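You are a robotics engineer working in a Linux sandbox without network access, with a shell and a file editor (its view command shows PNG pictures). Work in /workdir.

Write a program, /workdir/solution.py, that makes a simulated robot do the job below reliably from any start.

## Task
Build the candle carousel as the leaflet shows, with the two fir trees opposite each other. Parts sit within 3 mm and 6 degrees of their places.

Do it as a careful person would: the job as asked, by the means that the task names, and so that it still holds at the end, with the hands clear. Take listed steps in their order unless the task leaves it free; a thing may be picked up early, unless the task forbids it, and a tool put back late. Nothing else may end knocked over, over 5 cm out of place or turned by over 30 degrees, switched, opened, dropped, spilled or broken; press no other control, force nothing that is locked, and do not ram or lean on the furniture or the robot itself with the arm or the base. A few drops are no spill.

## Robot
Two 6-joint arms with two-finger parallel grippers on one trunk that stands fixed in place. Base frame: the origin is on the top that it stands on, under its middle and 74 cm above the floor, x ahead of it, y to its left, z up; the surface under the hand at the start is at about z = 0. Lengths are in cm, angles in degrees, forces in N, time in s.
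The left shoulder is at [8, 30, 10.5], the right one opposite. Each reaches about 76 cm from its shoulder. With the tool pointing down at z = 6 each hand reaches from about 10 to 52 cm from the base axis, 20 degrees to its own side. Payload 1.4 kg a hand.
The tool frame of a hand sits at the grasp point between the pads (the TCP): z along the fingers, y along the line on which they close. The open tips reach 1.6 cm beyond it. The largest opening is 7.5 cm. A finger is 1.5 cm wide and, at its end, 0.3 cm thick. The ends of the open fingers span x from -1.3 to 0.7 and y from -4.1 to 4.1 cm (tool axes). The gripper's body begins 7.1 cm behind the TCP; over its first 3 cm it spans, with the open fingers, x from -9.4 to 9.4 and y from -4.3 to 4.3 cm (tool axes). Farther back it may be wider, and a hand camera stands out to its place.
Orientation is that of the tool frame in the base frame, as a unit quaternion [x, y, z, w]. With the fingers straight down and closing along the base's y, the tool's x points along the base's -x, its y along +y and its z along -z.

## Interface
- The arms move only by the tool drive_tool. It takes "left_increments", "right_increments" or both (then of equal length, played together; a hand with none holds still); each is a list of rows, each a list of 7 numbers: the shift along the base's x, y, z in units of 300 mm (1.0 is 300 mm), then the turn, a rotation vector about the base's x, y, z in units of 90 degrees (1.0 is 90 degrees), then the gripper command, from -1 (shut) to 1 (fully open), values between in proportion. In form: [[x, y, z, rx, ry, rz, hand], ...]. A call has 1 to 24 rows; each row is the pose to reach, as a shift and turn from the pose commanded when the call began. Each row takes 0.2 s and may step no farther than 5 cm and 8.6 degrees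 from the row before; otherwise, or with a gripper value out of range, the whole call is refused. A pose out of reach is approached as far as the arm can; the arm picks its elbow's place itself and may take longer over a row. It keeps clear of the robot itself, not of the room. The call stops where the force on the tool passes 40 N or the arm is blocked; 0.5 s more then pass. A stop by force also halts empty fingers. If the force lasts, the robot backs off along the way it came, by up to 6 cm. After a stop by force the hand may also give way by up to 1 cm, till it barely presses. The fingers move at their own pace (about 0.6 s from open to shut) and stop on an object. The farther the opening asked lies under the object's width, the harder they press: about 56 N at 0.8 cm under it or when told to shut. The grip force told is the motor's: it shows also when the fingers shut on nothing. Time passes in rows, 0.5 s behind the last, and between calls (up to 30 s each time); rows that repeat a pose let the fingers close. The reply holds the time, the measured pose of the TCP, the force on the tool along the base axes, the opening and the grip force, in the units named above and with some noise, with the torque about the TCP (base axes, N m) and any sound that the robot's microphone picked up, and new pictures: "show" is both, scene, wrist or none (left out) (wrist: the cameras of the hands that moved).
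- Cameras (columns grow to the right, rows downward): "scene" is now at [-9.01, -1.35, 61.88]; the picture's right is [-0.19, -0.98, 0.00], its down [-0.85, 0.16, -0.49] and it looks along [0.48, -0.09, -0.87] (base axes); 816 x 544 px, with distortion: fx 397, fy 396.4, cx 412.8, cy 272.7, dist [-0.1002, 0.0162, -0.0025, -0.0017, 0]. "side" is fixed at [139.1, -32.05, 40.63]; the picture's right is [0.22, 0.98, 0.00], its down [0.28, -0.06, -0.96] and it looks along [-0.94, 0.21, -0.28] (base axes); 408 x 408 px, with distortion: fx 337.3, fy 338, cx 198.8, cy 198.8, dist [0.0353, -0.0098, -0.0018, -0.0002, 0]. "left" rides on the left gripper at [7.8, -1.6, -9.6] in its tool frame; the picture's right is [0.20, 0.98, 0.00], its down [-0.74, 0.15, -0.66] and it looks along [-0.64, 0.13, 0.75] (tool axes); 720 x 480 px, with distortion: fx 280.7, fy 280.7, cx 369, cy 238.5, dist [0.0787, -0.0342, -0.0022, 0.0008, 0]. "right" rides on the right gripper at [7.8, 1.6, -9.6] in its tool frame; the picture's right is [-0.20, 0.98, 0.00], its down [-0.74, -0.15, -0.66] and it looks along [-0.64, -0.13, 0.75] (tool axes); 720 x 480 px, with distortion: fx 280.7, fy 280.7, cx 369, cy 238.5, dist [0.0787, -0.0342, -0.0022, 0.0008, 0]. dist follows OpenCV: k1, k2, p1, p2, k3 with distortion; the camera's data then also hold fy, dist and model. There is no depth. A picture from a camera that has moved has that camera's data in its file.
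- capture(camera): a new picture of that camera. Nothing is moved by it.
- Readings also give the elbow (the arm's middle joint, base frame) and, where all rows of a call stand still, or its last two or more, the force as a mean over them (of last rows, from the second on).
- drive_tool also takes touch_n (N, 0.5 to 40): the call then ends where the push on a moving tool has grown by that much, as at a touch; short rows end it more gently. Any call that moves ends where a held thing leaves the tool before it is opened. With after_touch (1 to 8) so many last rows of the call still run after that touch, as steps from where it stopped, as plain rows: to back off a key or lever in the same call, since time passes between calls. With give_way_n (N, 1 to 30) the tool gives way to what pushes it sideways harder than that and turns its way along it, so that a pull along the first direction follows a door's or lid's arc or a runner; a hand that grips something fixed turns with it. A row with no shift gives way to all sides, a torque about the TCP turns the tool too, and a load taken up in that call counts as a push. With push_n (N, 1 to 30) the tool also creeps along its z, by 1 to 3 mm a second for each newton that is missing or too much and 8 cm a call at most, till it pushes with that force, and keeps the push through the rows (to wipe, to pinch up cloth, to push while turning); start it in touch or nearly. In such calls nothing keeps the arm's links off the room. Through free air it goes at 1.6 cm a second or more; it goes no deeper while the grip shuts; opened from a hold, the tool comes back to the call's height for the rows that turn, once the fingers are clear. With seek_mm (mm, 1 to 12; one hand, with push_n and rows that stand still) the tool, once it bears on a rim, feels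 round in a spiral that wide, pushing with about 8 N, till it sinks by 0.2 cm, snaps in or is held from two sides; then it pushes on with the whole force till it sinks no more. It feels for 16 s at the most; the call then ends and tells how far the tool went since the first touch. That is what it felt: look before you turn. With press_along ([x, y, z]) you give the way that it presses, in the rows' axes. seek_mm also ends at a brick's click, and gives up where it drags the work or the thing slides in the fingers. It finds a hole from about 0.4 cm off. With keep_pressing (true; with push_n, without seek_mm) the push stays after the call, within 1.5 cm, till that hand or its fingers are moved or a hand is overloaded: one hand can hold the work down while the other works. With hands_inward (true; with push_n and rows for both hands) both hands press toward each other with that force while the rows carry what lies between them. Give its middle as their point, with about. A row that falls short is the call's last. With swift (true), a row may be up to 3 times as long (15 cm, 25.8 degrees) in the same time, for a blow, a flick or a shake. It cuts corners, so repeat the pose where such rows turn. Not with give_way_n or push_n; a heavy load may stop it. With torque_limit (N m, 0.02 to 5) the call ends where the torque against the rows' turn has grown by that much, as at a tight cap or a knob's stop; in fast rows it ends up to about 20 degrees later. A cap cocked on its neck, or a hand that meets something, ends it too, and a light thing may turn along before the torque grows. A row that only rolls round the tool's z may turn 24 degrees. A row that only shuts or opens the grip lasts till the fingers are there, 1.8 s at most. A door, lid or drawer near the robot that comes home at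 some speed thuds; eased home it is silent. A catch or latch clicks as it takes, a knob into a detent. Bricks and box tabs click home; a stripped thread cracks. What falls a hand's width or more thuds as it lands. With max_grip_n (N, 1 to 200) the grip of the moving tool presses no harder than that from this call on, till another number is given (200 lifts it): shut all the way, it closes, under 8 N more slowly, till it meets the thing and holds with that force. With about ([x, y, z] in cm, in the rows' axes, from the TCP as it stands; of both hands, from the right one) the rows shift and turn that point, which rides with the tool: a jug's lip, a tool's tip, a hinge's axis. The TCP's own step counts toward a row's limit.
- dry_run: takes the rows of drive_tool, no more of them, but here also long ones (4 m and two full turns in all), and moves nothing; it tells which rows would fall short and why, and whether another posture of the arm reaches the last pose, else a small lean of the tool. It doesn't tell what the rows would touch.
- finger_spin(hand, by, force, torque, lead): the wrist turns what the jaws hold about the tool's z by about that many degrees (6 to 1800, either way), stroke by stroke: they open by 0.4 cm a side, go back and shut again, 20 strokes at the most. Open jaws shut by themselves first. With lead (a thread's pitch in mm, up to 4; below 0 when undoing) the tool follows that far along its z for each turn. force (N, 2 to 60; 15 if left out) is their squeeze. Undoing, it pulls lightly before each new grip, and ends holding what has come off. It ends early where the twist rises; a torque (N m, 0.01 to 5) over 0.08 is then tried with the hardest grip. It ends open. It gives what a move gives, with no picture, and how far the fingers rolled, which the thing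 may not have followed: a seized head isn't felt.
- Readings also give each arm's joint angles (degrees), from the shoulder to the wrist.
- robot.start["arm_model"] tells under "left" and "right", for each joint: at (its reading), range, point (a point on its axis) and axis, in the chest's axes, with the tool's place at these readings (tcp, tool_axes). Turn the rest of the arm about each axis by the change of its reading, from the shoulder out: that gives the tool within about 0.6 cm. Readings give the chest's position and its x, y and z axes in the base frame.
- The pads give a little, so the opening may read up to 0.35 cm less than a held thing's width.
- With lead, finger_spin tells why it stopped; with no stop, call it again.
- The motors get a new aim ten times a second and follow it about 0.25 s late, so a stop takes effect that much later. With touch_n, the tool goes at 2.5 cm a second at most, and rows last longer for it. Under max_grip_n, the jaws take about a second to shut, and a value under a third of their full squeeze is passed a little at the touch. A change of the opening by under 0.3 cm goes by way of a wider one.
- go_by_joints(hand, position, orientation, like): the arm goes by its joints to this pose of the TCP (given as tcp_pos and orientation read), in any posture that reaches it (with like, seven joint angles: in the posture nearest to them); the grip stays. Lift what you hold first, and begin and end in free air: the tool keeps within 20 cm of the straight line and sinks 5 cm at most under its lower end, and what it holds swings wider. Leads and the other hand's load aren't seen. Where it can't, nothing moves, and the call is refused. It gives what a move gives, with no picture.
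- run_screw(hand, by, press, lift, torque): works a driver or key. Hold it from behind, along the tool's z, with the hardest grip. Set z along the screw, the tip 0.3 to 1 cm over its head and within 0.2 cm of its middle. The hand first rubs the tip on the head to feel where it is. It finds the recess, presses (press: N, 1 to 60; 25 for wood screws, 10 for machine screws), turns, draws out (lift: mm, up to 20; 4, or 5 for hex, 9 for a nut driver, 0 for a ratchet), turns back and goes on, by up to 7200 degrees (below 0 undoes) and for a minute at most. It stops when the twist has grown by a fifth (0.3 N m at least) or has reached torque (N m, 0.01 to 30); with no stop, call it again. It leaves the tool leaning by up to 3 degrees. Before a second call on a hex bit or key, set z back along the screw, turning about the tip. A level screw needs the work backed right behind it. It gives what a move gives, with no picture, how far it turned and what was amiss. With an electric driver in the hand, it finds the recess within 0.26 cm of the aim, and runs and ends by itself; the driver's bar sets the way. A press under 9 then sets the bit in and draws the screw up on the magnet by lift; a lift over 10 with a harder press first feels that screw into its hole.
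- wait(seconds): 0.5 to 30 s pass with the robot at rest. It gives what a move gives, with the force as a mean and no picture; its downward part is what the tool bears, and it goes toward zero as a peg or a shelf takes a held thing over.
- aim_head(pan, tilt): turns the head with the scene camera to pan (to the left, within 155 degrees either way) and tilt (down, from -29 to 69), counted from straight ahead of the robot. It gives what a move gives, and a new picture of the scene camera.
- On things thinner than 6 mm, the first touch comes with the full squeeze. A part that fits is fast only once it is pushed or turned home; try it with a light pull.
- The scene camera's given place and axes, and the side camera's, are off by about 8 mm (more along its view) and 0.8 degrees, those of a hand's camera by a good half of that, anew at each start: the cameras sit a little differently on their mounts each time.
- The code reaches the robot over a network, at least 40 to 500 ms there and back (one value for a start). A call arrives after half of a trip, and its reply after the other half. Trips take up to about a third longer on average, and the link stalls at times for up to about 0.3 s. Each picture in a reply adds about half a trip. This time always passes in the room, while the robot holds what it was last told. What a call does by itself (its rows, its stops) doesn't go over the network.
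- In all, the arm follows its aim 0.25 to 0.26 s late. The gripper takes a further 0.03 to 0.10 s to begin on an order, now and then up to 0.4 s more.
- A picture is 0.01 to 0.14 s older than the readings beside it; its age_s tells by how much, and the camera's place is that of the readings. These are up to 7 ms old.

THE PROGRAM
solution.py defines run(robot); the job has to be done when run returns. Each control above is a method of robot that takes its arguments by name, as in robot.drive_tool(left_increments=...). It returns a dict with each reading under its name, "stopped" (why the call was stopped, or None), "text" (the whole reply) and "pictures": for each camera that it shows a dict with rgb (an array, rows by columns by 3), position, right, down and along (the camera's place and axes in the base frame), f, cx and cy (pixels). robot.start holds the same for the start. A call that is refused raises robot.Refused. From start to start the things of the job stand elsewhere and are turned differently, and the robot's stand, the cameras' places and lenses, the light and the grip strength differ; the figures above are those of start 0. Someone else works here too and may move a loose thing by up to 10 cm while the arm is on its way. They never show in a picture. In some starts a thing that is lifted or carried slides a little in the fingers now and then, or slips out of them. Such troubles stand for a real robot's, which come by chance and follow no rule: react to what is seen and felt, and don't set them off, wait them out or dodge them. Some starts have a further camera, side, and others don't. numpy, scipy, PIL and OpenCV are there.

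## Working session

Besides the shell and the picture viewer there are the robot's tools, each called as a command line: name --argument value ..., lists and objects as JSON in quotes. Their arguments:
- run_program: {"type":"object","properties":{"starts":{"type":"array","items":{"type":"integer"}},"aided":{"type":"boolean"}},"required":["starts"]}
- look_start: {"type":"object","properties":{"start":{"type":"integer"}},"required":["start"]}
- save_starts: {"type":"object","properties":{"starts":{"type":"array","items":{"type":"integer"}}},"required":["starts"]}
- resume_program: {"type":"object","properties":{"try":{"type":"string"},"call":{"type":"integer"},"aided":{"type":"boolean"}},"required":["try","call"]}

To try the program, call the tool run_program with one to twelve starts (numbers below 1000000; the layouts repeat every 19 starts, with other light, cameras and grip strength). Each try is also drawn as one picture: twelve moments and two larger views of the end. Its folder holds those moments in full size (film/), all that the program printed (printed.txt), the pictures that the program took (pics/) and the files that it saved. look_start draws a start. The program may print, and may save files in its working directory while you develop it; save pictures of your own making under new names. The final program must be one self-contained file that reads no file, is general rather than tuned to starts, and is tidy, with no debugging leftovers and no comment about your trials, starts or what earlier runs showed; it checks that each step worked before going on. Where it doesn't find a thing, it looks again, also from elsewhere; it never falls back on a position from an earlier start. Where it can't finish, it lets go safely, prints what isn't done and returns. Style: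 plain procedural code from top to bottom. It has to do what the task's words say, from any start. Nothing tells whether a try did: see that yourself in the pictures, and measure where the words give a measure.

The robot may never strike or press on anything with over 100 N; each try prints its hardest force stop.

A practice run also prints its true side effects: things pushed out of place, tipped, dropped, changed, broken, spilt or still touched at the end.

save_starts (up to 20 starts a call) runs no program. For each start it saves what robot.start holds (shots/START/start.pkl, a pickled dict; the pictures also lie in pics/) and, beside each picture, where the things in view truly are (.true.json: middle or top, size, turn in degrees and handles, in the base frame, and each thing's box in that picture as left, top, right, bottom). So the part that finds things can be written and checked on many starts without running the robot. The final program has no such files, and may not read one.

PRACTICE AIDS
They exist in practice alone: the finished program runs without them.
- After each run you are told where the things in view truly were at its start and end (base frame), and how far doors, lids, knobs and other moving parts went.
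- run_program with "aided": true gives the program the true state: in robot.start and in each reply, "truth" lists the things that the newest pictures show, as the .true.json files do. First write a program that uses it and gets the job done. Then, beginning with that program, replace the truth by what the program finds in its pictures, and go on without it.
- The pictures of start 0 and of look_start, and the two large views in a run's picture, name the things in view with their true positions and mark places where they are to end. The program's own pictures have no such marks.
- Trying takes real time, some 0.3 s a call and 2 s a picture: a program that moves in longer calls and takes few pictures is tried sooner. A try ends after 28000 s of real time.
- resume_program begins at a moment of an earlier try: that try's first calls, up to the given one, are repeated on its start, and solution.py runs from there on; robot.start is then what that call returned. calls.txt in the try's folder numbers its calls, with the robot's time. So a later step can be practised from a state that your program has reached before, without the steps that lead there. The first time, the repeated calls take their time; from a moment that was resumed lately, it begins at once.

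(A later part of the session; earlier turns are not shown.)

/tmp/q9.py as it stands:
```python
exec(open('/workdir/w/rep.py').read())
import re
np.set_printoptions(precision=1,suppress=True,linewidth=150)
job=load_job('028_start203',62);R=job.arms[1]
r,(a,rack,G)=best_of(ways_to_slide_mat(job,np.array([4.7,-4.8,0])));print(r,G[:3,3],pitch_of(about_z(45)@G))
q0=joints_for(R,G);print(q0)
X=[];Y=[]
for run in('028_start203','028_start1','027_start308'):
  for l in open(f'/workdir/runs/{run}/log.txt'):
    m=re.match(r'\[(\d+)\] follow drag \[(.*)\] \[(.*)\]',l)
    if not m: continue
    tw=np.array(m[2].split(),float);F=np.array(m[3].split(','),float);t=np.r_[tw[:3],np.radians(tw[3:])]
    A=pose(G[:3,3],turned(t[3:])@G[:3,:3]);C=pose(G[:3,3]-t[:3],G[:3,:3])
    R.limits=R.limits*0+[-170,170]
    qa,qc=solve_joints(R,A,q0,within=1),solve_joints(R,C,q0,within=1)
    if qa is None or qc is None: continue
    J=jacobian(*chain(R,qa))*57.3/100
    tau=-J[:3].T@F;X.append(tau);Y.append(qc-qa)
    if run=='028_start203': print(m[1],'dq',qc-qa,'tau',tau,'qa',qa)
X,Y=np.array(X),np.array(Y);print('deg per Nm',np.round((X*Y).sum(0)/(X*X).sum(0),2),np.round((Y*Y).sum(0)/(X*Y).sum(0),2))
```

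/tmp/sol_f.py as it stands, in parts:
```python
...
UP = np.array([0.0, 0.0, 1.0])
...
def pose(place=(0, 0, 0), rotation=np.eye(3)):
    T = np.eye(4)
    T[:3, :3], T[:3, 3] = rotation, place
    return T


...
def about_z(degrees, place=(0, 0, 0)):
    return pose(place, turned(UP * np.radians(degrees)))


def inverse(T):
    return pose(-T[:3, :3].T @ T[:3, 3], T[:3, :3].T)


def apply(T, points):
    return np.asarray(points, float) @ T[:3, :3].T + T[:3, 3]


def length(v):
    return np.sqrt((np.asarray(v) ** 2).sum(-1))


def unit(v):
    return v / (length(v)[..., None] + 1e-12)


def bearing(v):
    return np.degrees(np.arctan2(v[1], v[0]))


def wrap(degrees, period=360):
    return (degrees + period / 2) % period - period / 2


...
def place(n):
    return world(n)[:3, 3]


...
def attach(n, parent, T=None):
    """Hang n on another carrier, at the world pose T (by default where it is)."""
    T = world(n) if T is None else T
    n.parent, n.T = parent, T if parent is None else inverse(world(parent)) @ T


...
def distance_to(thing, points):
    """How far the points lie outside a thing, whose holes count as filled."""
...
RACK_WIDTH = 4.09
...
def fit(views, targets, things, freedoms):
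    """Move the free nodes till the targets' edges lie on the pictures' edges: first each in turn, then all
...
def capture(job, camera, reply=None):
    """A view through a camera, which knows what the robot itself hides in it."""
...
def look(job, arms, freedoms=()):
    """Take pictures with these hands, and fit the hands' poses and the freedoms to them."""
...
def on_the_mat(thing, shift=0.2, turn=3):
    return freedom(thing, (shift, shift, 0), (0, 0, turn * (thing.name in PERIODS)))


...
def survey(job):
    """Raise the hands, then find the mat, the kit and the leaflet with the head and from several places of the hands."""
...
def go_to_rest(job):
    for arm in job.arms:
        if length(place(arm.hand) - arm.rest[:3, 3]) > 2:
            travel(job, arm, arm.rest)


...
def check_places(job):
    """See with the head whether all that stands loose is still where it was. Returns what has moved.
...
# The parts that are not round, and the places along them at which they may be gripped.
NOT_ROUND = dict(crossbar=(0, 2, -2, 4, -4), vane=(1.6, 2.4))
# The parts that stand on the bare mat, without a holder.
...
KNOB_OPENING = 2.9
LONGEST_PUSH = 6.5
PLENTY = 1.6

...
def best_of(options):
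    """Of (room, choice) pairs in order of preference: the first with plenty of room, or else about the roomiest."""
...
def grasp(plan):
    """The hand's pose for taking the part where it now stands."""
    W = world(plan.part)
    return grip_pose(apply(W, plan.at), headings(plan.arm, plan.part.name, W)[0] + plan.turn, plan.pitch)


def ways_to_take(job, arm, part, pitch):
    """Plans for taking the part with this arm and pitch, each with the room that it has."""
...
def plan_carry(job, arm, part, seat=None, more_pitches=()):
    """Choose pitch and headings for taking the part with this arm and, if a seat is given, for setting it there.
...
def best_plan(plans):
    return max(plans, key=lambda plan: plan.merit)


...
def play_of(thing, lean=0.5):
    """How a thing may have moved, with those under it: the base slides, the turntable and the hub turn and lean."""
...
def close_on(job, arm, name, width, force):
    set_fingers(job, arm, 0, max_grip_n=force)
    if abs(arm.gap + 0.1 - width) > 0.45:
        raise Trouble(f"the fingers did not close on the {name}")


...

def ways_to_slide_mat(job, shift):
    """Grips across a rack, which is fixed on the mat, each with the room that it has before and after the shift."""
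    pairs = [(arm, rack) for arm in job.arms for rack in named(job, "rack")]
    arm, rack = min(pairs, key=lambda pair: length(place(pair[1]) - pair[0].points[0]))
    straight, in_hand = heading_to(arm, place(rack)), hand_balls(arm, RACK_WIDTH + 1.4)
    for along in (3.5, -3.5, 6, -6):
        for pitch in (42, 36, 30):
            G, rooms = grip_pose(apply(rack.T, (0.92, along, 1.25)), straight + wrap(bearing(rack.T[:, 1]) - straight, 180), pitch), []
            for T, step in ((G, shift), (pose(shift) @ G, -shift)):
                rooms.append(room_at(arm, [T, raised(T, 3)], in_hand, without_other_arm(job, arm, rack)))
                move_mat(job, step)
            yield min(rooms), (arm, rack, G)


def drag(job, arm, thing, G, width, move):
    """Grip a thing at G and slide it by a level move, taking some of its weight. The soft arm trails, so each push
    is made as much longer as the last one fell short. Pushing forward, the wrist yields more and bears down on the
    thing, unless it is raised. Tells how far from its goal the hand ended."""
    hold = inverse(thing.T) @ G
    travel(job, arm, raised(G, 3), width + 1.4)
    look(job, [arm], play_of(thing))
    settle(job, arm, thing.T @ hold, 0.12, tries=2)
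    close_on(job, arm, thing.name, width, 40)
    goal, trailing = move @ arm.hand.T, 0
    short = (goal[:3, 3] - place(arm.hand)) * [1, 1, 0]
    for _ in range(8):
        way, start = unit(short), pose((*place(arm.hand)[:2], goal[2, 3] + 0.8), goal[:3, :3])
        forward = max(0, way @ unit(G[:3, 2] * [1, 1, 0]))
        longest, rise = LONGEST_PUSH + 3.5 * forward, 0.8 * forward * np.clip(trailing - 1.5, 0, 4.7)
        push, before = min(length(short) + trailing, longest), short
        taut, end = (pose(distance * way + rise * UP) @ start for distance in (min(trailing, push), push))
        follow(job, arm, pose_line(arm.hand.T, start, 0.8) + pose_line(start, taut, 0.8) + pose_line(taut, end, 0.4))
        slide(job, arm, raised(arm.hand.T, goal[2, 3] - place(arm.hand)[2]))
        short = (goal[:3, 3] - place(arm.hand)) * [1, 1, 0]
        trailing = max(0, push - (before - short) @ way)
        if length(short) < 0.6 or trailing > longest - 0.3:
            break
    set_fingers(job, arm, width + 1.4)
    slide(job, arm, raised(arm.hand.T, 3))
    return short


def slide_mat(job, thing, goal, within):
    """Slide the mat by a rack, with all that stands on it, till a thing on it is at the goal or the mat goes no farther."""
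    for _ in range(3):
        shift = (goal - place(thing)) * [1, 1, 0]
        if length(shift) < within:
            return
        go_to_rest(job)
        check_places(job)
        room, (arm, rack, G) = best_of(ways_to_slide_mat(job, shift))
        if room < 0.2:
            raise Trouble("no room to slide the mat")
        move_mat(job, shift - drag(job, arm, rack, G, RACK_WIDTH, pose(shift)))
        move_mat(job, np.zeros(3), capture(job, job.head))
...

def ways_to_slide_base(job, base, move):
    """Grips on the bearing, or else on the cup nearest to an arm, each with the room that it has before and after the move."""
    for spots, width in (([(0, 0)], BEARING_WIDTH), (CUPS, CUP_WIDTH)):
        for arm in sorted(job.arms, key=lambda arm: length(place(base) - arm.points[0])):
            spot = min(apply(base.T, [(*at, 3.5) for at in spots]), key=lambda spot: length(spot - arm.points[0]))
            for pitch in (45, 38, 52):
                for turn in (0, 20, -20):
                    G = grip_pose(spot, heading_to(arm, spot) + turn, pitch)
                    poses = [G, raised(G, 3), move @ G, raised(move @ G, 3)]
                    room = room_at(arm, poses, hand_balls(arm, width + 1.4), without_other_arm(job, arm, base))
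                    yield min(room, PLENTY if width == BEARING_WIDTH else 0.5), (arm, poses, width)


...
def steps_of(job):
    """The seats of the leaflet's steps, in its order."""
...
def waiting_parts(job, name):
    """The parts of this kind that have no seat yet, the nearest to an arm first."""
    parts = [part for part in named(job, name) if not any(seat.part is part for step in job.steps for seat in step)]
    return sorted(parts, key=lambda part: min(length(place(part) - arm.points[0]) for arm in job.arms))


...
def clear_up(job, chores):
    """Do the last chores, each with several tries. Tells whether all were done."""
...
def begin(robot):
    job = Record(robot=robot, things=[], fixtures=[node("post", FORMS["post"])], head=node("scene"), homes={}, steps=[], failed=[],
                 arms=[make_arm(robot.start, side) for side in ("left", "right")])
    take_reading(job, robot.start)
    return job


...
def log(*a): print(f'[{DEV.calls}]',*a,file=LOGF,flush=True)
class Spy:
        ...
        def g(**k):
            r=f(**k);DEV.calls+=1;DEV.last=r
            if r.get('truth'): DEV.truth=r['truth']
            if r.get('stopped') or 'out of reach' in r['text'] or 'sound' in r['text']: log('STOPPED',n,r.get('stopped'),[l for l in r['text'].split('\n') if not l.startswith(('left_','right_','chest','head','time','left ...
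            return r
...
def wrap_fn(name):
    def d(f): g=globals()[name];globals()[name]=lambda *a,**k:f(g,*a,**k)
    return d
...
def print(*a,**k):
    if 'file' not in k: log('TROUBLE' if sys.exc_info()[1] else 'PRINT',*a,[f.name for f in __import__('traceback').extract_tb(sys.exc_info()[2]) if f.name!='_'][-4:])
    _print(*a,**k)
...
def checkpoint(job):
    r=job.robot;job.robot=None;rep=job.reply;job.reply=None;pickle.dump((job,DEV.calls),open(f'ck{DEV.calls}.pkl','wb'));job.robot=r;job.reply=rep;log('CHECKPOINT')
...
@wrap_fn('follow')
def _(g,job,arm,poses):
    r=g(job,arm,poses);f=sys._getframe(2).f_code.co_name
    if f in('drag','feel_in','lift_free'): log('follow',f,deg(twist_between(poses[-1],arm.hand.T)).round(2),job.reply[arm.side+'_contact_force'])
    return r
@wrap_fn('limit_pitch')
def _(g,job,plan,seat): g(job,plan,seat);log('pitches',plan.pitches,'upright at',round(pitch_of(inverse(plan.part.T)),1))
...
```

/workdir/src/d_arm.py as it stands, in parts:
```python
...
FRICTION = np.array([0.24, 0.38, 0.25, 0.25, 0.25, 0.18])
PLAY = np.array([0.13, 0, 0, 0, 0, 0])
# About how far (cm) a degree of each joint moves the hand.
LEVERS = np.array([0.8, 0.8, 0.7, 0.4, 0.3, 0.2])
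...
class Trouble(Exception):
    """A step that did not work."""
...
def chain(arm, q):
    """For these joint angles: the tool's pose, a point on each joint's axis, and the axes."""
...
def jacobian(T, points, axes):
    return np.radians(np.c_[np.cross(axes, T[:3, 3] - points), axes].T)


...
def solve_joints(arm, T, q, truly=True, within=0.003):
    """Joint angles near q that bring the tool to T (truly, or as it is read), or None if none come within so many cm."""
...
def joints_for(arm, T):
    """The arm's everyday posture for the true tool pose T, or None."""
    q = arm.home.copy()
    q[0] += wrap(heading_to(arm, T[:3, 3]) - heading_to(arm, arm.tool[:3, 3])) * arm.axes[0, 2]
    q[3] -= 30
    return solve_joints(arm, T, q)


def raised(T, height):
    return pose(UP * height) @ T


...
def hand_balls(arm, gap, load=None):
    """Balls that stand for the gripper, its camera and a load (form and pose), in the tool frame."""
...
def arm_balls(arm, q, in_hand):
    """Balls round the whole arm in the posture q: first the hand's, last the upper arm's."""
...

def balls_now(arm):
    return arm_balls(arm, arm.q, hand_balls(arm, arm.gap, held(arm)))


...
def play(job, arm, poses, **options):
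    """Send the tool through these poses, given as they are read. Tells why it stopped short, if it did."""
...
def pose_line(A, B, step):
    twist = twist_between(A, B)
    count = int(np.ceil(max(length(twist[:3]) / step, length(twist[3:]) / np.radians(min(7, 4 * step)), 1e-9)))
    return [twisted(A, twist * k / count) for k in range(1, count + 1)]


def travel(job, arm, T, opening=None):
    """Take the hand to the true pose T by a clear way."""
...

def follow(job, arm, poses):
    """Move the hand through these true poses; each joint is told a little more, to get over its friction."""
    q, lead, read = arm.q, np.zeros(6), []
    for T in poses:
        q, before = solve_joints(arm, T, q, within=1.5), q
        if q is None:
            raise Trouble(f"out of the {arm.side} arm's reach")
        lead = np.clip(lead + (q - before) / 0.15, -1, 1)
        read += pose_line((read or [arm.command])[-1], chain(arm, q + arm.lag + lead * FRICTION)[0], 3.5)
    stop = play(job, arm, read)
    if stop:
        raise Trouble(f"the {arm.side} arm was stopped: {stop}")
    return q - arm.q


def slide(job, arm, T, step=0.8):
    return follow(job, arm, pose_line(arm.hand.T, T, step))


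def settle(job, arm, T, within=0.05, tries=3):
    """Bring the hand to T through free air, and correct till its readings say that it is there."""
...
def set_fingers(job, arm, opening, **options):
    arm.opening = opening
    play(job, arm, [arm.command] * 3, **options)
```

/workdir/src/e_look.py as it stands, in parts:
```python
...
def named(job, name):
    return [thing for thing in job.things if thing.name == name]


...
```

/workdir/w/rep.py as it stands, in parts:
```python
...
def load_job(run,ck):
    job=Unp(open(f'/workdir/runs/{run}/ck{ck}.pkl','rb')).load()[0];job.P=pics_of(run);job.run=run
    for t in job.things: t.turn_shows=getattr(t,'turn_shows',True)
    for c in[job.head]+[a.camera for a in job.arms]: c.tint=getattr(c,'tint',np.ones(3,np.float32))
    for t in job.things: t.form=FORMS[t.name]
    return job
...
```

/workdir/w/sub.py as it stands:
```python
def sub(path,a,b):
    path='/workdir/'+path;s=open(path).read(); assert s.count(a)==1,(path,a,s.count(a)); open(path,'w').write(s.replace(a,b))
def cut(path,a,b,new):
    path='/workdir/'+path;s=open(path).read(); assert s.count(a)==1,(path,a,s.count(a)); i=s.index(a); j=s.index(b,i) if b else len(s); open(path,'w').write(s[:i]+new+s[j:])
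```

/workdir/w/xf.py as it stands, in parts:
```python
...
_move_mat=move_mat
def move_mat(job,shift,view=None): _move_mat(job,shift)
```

```bash
cd /workdir; export OMP_NUM_THREADS=1; sed -i "s/    if run=='028_start203': print.*/    w=np.linalg.solve(np.vstack([J[:3],J[3:]*100]).T,(qc-qa-np.sign(qc-qa)*FRICTION)\/np.array([.716]*3+[5.73]*3))\n    if int(m[1]) in(31,33,35,39,50,52,58,69,71,75,95,97,620,622,624,647,1175): print(run[-3:],m[1],'wrench',w,'read',-F)/" /tmp/q9.py; python3 /tmp/q9.py
```

```text
1.2633256564409823 [ 55.4 -26.6   2.8] 42.0
[ 10.3  38.5  80.1  36.7 122.9  53.8]
203 31 wrench [ 4.9 13.7  8.9 -0.6  3.4 -2.8] read [-2.3 11.2  5.5]
203 33 wrench [ 0.4 10.2  6.5 -0.3  1.7 -1.5] read [-9.3  7.1  3.4]
203 35 wrench [ 2.7 12.9  6.6 -0.5  2.2 -1.9] read [-3.2 11.8  5.5]
203 39 wrench [-3.3 12.6  3.7 -0.4  0.1 -0.4] read [ 9.9 18.5  5.2]
203 50 wrench [ 6.1  7.2  3.3 -0.7  2.  -1.5] read [4.5 6.6 4.1]
203 52 wrench [ 7.4 11.5  4.7 -1.   2.6 -2.2] read [3.3 9.2 4.6]
203 58 wrench [ 5.  16.8  5.3 -0.7  2.2 -2.4] read [ 3.7 14.8  3.7]
203 69 wrench [  2.4 -10.6  -7.8   0.2  -2.1   1.7] read [18.7 -6.6 -5. ]
203 71 wrench [ -8.5 -13.9  -5.5   0.3  -5.1   2. ] read [ 14.1 -12.6   2.1]
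203 75 wrench [-29.3 -17.2 -12.5   0.7 -10.6   2.8] read [ 15.4 -11.9   1.5]
203 95 wrench [-35.2 -19.6 -12.    1.3 -11.7   3.3] read [ -3.7 -12.5  -0.9]
203 97 wrench [-26.3 -16.5  -6.7   0.9  -8.8   2.9] read [17.7 -9.5  5. ]
308 620 wrench [-0.4 11.3  7.8 -0.3  2.1 -2. ] read [-12.    8.3   6.4]
308 622 wrench [-2.3 11.   6.4 -0.4  1.3 -1.5] read [-10.9   8.9   6.7]
308 624 wrench [-8.8  7.5  3.3 -0.2 -0.9  0.1] read [-3.7 10.3  6.3]
308 647 wrench [-1.2  9.2  0.8 -0.5 -0.2 -0.4] read [ 4.4 13.8  3.5]
308 1175 wrench [15.7 -7.3 -3.  -0.   1.7  0.2] read [13.8 -8.1 -3.9]
deg per Nm [0.6 0.5 0.2 2.2 4.  2. ] [ 0.6  1.   0.6  5.7  4.5 53.7]
```

```bash
cd /workdir; export OMP_NUM_THREADS=1; ls -d runs/02[4-8]* | tr '\n' ' '; cat > /tmp/q10.py <<'E'
exec(open('/workdir/w/rep.py').read())
import sys
np.set_printoptions(precision=1,suppress=True,linewidth=170)
runs={}
for f in sorted(glob.glob('/workdir/runs/02[1-7]*/ck*.pkl'),key=lambda f:int(f.split('ck')[-1][:-4])):
    d=f.split('/')[-2]
    if int(f.split('ck')[-1][:-4])<540 : runs[d.split('_')[1]]=(d,f.split('ck')[-1][:-4])
for d,ck in list(runs.values())[int(sys.argv[1])::2]:
  try: job=load_job(d,ck)
  except Exception as e: print(d,e);continue
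  if len(job.fixtures)<2: continue
  L,R=job.arms;job.failed=[];mat=job.things[0];home=mat.T
  if abs(wrap(bearing(home[:,0])-135))>90: home=home@about_z(180)
  V=[v for v in named(job,'vane') if v.parent is None];v=min(V,key=lambda v:place(v)[1])
  job.things=[t for t in job.things if t is v or t.name!='vane' or place(t)[0]>place(v)[0]-1]
  lf=place(job.fixtures[1])[:2]-place(mat)[:2]+[43.1,-7.75]
  move_mat(job,home[:3,:3]@[6.7,1.5,0]);row=[]
  for pitch in(50,48,44,40,36):
      row.append(best_of(ways_to_take(job,R,v,pitch))[0])
  G=grasp(next(ways_to_take(job,R,v,48))[1]);B=arm_balls(R,joints_for(R,G),hand_balls(R,2.4));D=distance_to(job.fixtures[1],B[:,:3])-B[:,3]
  print(d,lf,round(bearing(job.fixtures[1].T[:,0])),np.array(row),'leaf',round(D.min(),1),D.argmin()-len(hand_balls(R,2.4)),B[D.argmin()],flush=True)
E
(python3 /tmp/q10.py 0 > /tmp/o0 2>&1 &  python3 /tmp/q10.py 1 > /tmp/o1 2>&1; wait); echo; cat /tmp/o0 /tmp/o1 | tr -s ' '; grep -n -i 'leaflet' src/b_parts.py | cut -c1-220
```

```text
runs/024_start14 runs/025_start201 runs/025_start202 runs/025_start203 runs/025_start204 runs/025_start205 runs/025_start206 runs/025_start207 runs/025_start210 runs/026_start1 runs/026_start203 runs/026_start308 runs/026_start315 runs/027_start1 runs/027_start203 runs/027_start308 runs/027_start315 runs/028_start1 runs/028_start203 
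022_start18 [ 51.3 -42. ] 45 [0.1 0.2 0.4 0.4 0.6] leaf 0.2 12 [ 24.4 -33.7 31.3 4.2]
021_start17 [ 49.1 -43.2] 52 [0.7 0.7 0.7 0.6 0.6] leaf 3.1 -1 [ 48. -38.3 4.5 1.3]
027_start203 [ 49.4 -43.6] 38 [0.1 0.2 0.1 0.4 0.5] leaf 0.3 12 [ 23. -32.6 31.8 4.2]
027_start308 [ 48.5 -44.3] 43 [0.7 0.7 0.7 0.6 0.6] leaf 2.2 14 [ 22. -32.1 29.5 3.6]
022_start5 [ 48.6 -44.6] 37 [0.7 0.7 0.6 0.4 0.2] leaf 0.7 14 [ 23.7 -31.5 29. 3.6]
027_start1 [ 50. -43.2] 41 [0.5 0.1 0.3 0.3 0.6] leaf 0.1 12 [ 22.7 -32.3 31.4 4.2]
027_start315 [ 49.3 -45.8] 41 [0.7 0.7 0.7 0.6 0.6] leaf 2.2 12 [ 23.2 -31.5 31.6 4.2]
021_start3 [ 51.3 -42.8] 43 [0.2 0.5 0.7 0.6 0.6] leaf 0.5 -1 [ 47.1 -40.1 4.5 1.3]
024_start14 [ 56.6 -47.8] 44 [-0.3 -0.3 -0.4 -0.4 -0.4] leaf 4.1 14 [ 23.4 -27.1 27.6 3.6]
29:# The leaflet's board leans back on its stand. Its drawings: middle (across, up) and half their width and height.
65:    leaflet=shape(
```

```bash
cd /workdir; export OMP_NUM_THREADS=1; cat > /tmp/e3.py <<'E'
exec(open('/workdir/w/sub.py').read())
sub('src/d_arm.py','''# About how far (cm) a degree''','''# Degrees by which each joint yields to a torque of 1 N m.
SOFTNESS = np.array([0.72, 0.72, 0.72, 5.7, 5.7, 5.7])
# About how far (cm) a degree''')
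cut('src/d_arm.py','def follow(job, arm, poses):','    stop = play(job, arm, read)','''def follow(job, arm, poses, forces=np.zeros(3)):
    """Move the hand through these true poses; each joint is told a little more, to get over its friction and to
    push with the forces (N, one for all poses or one for each)."""
    q, lead, read = arm.q, np.zeros(6), []
    for T, force in zip(poses, np.broadcast_to(forces, (len(poses), 3))):
        q, before = solve_joints(arm, T, q, within=1.5), q
        if q is None:
            raise Trouble(f"out of the {arm.side} arm's reach")
        lead = np.clip(lead + (q - before) / 0.15, -1, 1)
        torques = force @ np.degrees(jacobian(*chain(arm, q))[:3]) / 100
        read += pose_line((read or [arm.command])[-1], chain(arm, q + arm.lag + lead * FRICTION + torques * SOFTNESS)[0], 3.5)
''')
cut('src/g_work.py','def move_mat(job','def ways_to_slide_mat','''def move_mat(job, shift, view=None, doubt=0.6):
    """Take note that the mat has slid with all that stands on it; a view tells just how far."""
    mat, loose = job.things[0], [thing for thing in job.things[1:] if thing.parent is None]
    for thing in loose:
        attach(thing, mat)
    mat.T = pose(shift * [1, 1, 0]) @ mat.T
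    if view:
        fit([view], job.things, job.things, [on_the_mat(mat, doubt, 1.5)])
    for thing in loose:
        attach(thing, None)


''')
cut('src/g_work.py','def drag(job','def ways_to_slide_base(','''def drag(job, arm, thing, G, width, move):
    """Grip a thing at G and slide it by a level move, taking some of its weight. The soft arm trails, so each push
    is made as much harder as the last one fell short. Tells how far from its goal the hand ended."""
    hold = inverse(thing.T) @ G
    travel(job, arm, raised(G, 3), width + 1.4)
    look(job, [arm], play_of(thing))
    settle(job, arm, thing.T @ hold, 0.12, tries=2)
    close_on(job, arm, thing.name, width, 40)
    goal, effort = move @ arm.hand.T, 0
    short = (goal[:3, 3] - place(arm.hand)) * [1, 1, 0]
    for _ in range(8):
        way, push, before = unit(short), min(length(short), 3.5), short
        lifted = raised(arm.hand.T, goal[2, 3] + 0.8 - place(arm.hand)[2])
        poses = [lifted] * 5 + pose_line(lifted, pose(lifted[:3, 3] + push * way, goal[:3, :3]), 0.4)
        follow(job, arm, poses, np.outer(np.minimum(np.arange(len(poses)) / 5, 1), effort * (way + 0.5 * UP)))
        slide(job, arm, raised(arm.hand.T, goal[2, 3] - place(arm.hand)[2]))
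        short = (goal[:3, 3] - place(arm.hand)) * [1, 1, 0]
        gained = (before - short) @ way
        if length(short) < 0.6 or (effort == HARDEST_PUSH and gained < 0.3):
            break
        effort = np.clip(effort + 2.5 * max(push - gained, 2 * (gained < 0.3) or -2), 0, HARDEST_PUSH)
    set_fingers(job, arm, width + 1.4)
    slide(job, arm, raised(arm.hand.T, 3))
    return short


def slide_mat(job, thing, goal, within):
    """Slide the mat by a rack, with all that stands on it, till a thing on it is at the goal or the mat goes no farther."""
    go_to_rest(job)
    move_mat(job, np.zeros(3), capture(job, job.head), 2)
    for _ in range(3):
        shift = (goal - place(thing)) * [1, 1, 0]
        if length(shift) < within:
            return
        check_places(job)
        room, (arm, rack, G) = best_of(ways_to_slide_mat(job, shift))
        if room < 0.2:
            raise Trouble("no room to slide the mat")
        short = drag(job, arm, rack, G, RACK_WIDTH, pose(shift))
        move_mat(job, shift - short)
        go_to_rest(job)
        move_mat(job, np.zeros(3), capture(job, job.head))
        if length(short) > 0.6:
            return


def room_to_take(job, vane, shift):
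    """The room for taking a vane if the mat were slid that far."""
    move_mat(job, shift)
    room = best_plan(plan_carry(job, arm, vane) for arm in job.arms).room
    move_mat(job, -shift)
    return room


def bring_in_reach(job, vane):
    """A vane comes out of its rack only with the hand square to it. If no arm can get at it that way,
    slide the mat along its length and a little sideways, so that the racks come nearer."""
    at, shoulder = (apply(inverse(job.things[0].T), point) for point in (place(vane), nearest_arm(job, vane).points[0]))
    for along, aside in ((7.2, 1.2), (7.2, 2.4), (8, 0), (8, 3.6), (8, -1.2)):
        goal = apply(job.mat_home, at + [-along * np.sign(at[0]), aside * np.sign(shoulder[1]), 0])
        room = room_to_take(job, vane, np.zeros(3))
        if room > 0.4:
            return
        if room_to_take(job, vane, goal - place(vane)) > room + 0.15:
            slide_mat(job, vane, goal, 0.8)


''')
sub('src/g_work.py','''effort + 2.5 * max(push - gained, 2 * (gained < 0.3) or -2), 0''','''effort + (8 if gained < 0.3 else 2.5 * (push - gained)), 0''')
sub('src/f_plan.py','LONGEST_PUSH = 6.5\n','HARDEST_PUSH = 18\n')
sub('src/f_plan.py','vane=(1.6, 2.4))','vane=(2.0, 2.4))')
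sub('src/d_arm.py','''def balls_now(arm):''','''def nearest_arm(job, thing):
    return min(job.arms, key=lambda arm: length(place(thing) - arm.points[0]))


def balls_now(arm):''')
sub('src/h_main.py','''key=lambda part: min(length(place(part) - arm.points[0]) for arm in job.arms))''','''key=lambda part: length(place(part) - nearest_arm(job, part).points[0]))''')
E
python3 /tmp/e3.py; cat > w/x11.py <<'E'
def run_(robot):
    job=begin(robot);survey(job);job.steps=steps_of(job)
    vane=sorted(named(job,'vane'),key=lambda v:place(v)[1])[0]
    at, shoulder = (apply(inverse(job.things[0].T), point) for point in (place(vane), nearest_arm(job, vane).points[0]))
    slide_mat(job,vane,apply(job.mat_home, at + [-7.2 * np.sign(at[0]), 1.2 * np.sign(shoulder[1]), 0]),.8);checkpoint(job)
    log(clear_up(job,[put_mat_back,go_to_rest]))
E
python3 - <<'E'
exec(open('/workdir/w/sub.py').read())
sub('w/harness.py','''def _(g,job,arm,poses):
    r=g(job,arm,poses);f=''','''def _(g,job,arm,poses,*a):
    p0=place(arm.hand);r=g(job,arm,poses,*a);f=''')
sub('w/harness.py',"job.reply[arm.side+'_contact_force'])\n    return r\n@wrap_fn('limit_pitch')","job.reply[arm.side+'_contact_force'],*[(f[-1].round(1),(place(arm.hand)-p0).round(1)) for f in a])\n    return r\n@wrap_fn('limit_pitch')")
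E
./mk w/xf.py; cp solution.py /tmp/sol_f.py; (BASE=45,-14,150 SOL=/tmp/sol_f.py python3 w/fake.py 2 | tail -3;  grep -c SITS /tmp/fake_start2/log.txt; grep 'TROUBLE\|CRASH\|SLID\|PRINT\|DRAGG' /tmp/fake_start2/log.txt | cut -c1-200) > /tmp/o1 & SOL=/tmp/sol_f.py python3 w/fake.py 1 | tail -3; grep -c SITS /tmp/fake_start1/log.txt; grep 'TROUBLE\|CRASH\|SLID\|PRINT\|drag\|PLAN vane' /tmp/fake_start1/log.txt | cut -c1-200; wait; cat /tmp/o1
```

```text
CRASH TypeError('move_mat() takes from 2 to 3 positional arguments but 4 were given')
calls 275 rows 1982 pics 1 cpu 70
15
[235] PLAN vane [ 55.6 -22.9] right pitch 48 turn 0 at 2.0 put 0 room 0.66 seat [ 40.4 -12. ]
[254] PLAN vane [ 60.5 -27.9] right pitch 48 turn 0 at 2.0 put 0 room 0.66 seat [ 42.4 -11.7]
[273] SLIDE vane [ 65.47 -32.82   1.1 ] [ 59.53 -28.58   1.1 ] 
[276] CRASH TypeError('move_mat() takes from 2 to 3 positional arguments but 4 were given') [('run', 2366), ('run_', 2416), ('build', 2202), ('fill_a_seat', 2189), ('next_plan', 2159), ('bring_in_reac
[276] TROUBLE CRASH TypeError('move_mat() takes from 2 to 3 positional arguments but 4 were given') ['next_plan', 'bring_in_reach', '<lambda>', 'slide_mat']
[276] PRINT calls 275 rows 1982 pics 1 cpu 70 []
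CRASH TypeError('move_mat() takes from 2 to 3 positional arguments but 4 were given')
calls 285 rows 2060 pics 3 cpu 70
15
[11] DRAGGED short [ 0.  0. -0.] 
[285] SLIDE vane [ 65.47 -32.82   1.1 ] [ 59.53 -28.58   1.1 ] 
[288] CRASH TypeError('move_mat() takes from 2 to 3 positional arguments but 4 were given') [('run', 2366), ('run_', 2416), ('build', 2202), ('fill_a_seat', 2189), ('next_plan', 2159), ('bring_in_reac
[288] TROUBLE CRASH TypeError('move_mat() takes from 2 to 3 positional arguments but 4 were given') ['next_plan', 'bring_in_reach', '<lambda>', 'slide_mat']
[288] PRINT calls 285 rows 2060 pics 3 cpu 70 []
```

```bash
cd /workdir; cat w/xf.py; grep -n "move_mat" -r src w/*.py; wc -l src/*.py
```

```text
@wrap_fn('press')
def _(g,job,plan,seat,h,w=0): return g(job,plan,seat,max(h,0.05),w)
@wrap_fn('take_hold')
def _(g,job,plan): job.robot._r.width=GRIPS[plan.part.name].width-.1;g(job,plan)
@wrap_fn('close_on')
def _(g,job,arm,n,w,f): job.robot._r.width=w-.1;g(job,arm,n,w,f)
@wrap_fn('feel_in')
def _(g,job,plan,seat): pass
@wrap_fn('seek')
def _(g,*a): pass
@wrap_fn('watch')
def _(g,job,arm,spot,poses,*a):
    g(job,arm,spot,poses,*a);log('WATCH',arm.side,(place(arm.camera)-spot).round(0))
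FRICTION[:]=0;PLAY[:]=0
def run_(robot):
    global check_places,is_missing,find_turn,support,look
    job=begin(robot);job.things=true_layout();job.fixtures.append(node('leaflet',FORMS['leaflet'],None,about_z(45,(50,-41,0))))
    check_places=lambda job:[];is_missing=lambda *a:False;find_turn=lambda *a:0;support=lambda *a:(1,99);look=lambda job,arms,f=():[Record(view=None)]
    b=[float(x) for x in os.environ.get('BASE','41,-9.9,135').split(',')];job.things[1].T=about_z(b[2],(b[0],b[1],.7))
    job.head.T=camera_pose(robot.start['pictures']['scene'])
    for arm in job.arms:
        arm.rest=tool_pose(place(arm.hand)*[1,1,0]+[0,0,REST_HEIGHT],heading_to(arm,place(arm.hand)),35);slide(job,arm,arm.rest,step=2)
        for k in range(4): learn_errors(arm,arm.q,arm.hand.T,Record(basis=np.eye(6)*.01,doubt=np.eye(6)))
    job.steps=steps_of(job);job.mat_home=job.things[0].T;note_homes(job);job.homes[job.things[1]]=inverse(job.things[0].T)@true_layout()[1].T
    if os.environ.get('MOVE'): n,x,y,a=os.environ['MOVE'].split(',');named(job,n)[0].T=about_z(float(a),(float(x),float(y),.7))
    build(job);clear_up(job,[put_mat_back,stand_spindle_upright,go_to_rest])
@wrap_fn('drag')
def _(g,job,arm,thing,G,w,move): job.robot._r.width=w-.1;return g(job,arm,thing,G,w,move)
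_move_mat=move_mat
def move_mat(job,shift,view=None): _move_mat(job,shift)
src/g_work.py:374:def move_mat(job, shift, view=None, doubt=0.6):
src/g_work.py:396:                move_mat(job, step)
src/g_work.py:429:    move_mat(job, np.zeros(3), capture(job, job.head), 2)
src/g_work.py:439:        move_mat(job, shift - short)
src/g_work.py:441:        move_mat(job, np.zeros(3), capture(job, job.head))
src/g_work.py:448:    move_mat(job, shift)
src/g_work.py:450:    move_mat(job, -shift)
w/tab.py:9:    move_mat(job,a*u+b*s);row=[]
w/tab.py:15:    print(a,b,' '.join(row));move_mat(job,-a*u-b*s)
w/xf.py:29:_move_mat=move_mat
w/xf.py:30:def move_mat(job,shift,view=None): _move_mat(job,shift)
   227 src/a_geom.py
   129 src/b_parts.py
   377 src/c_vision.py
   372 src/d_arm.py
   284 src/e_look.py
   188 src/f_plan.py
   496 src/g_work.py
   194 src/h_main.py
  2267 total
```

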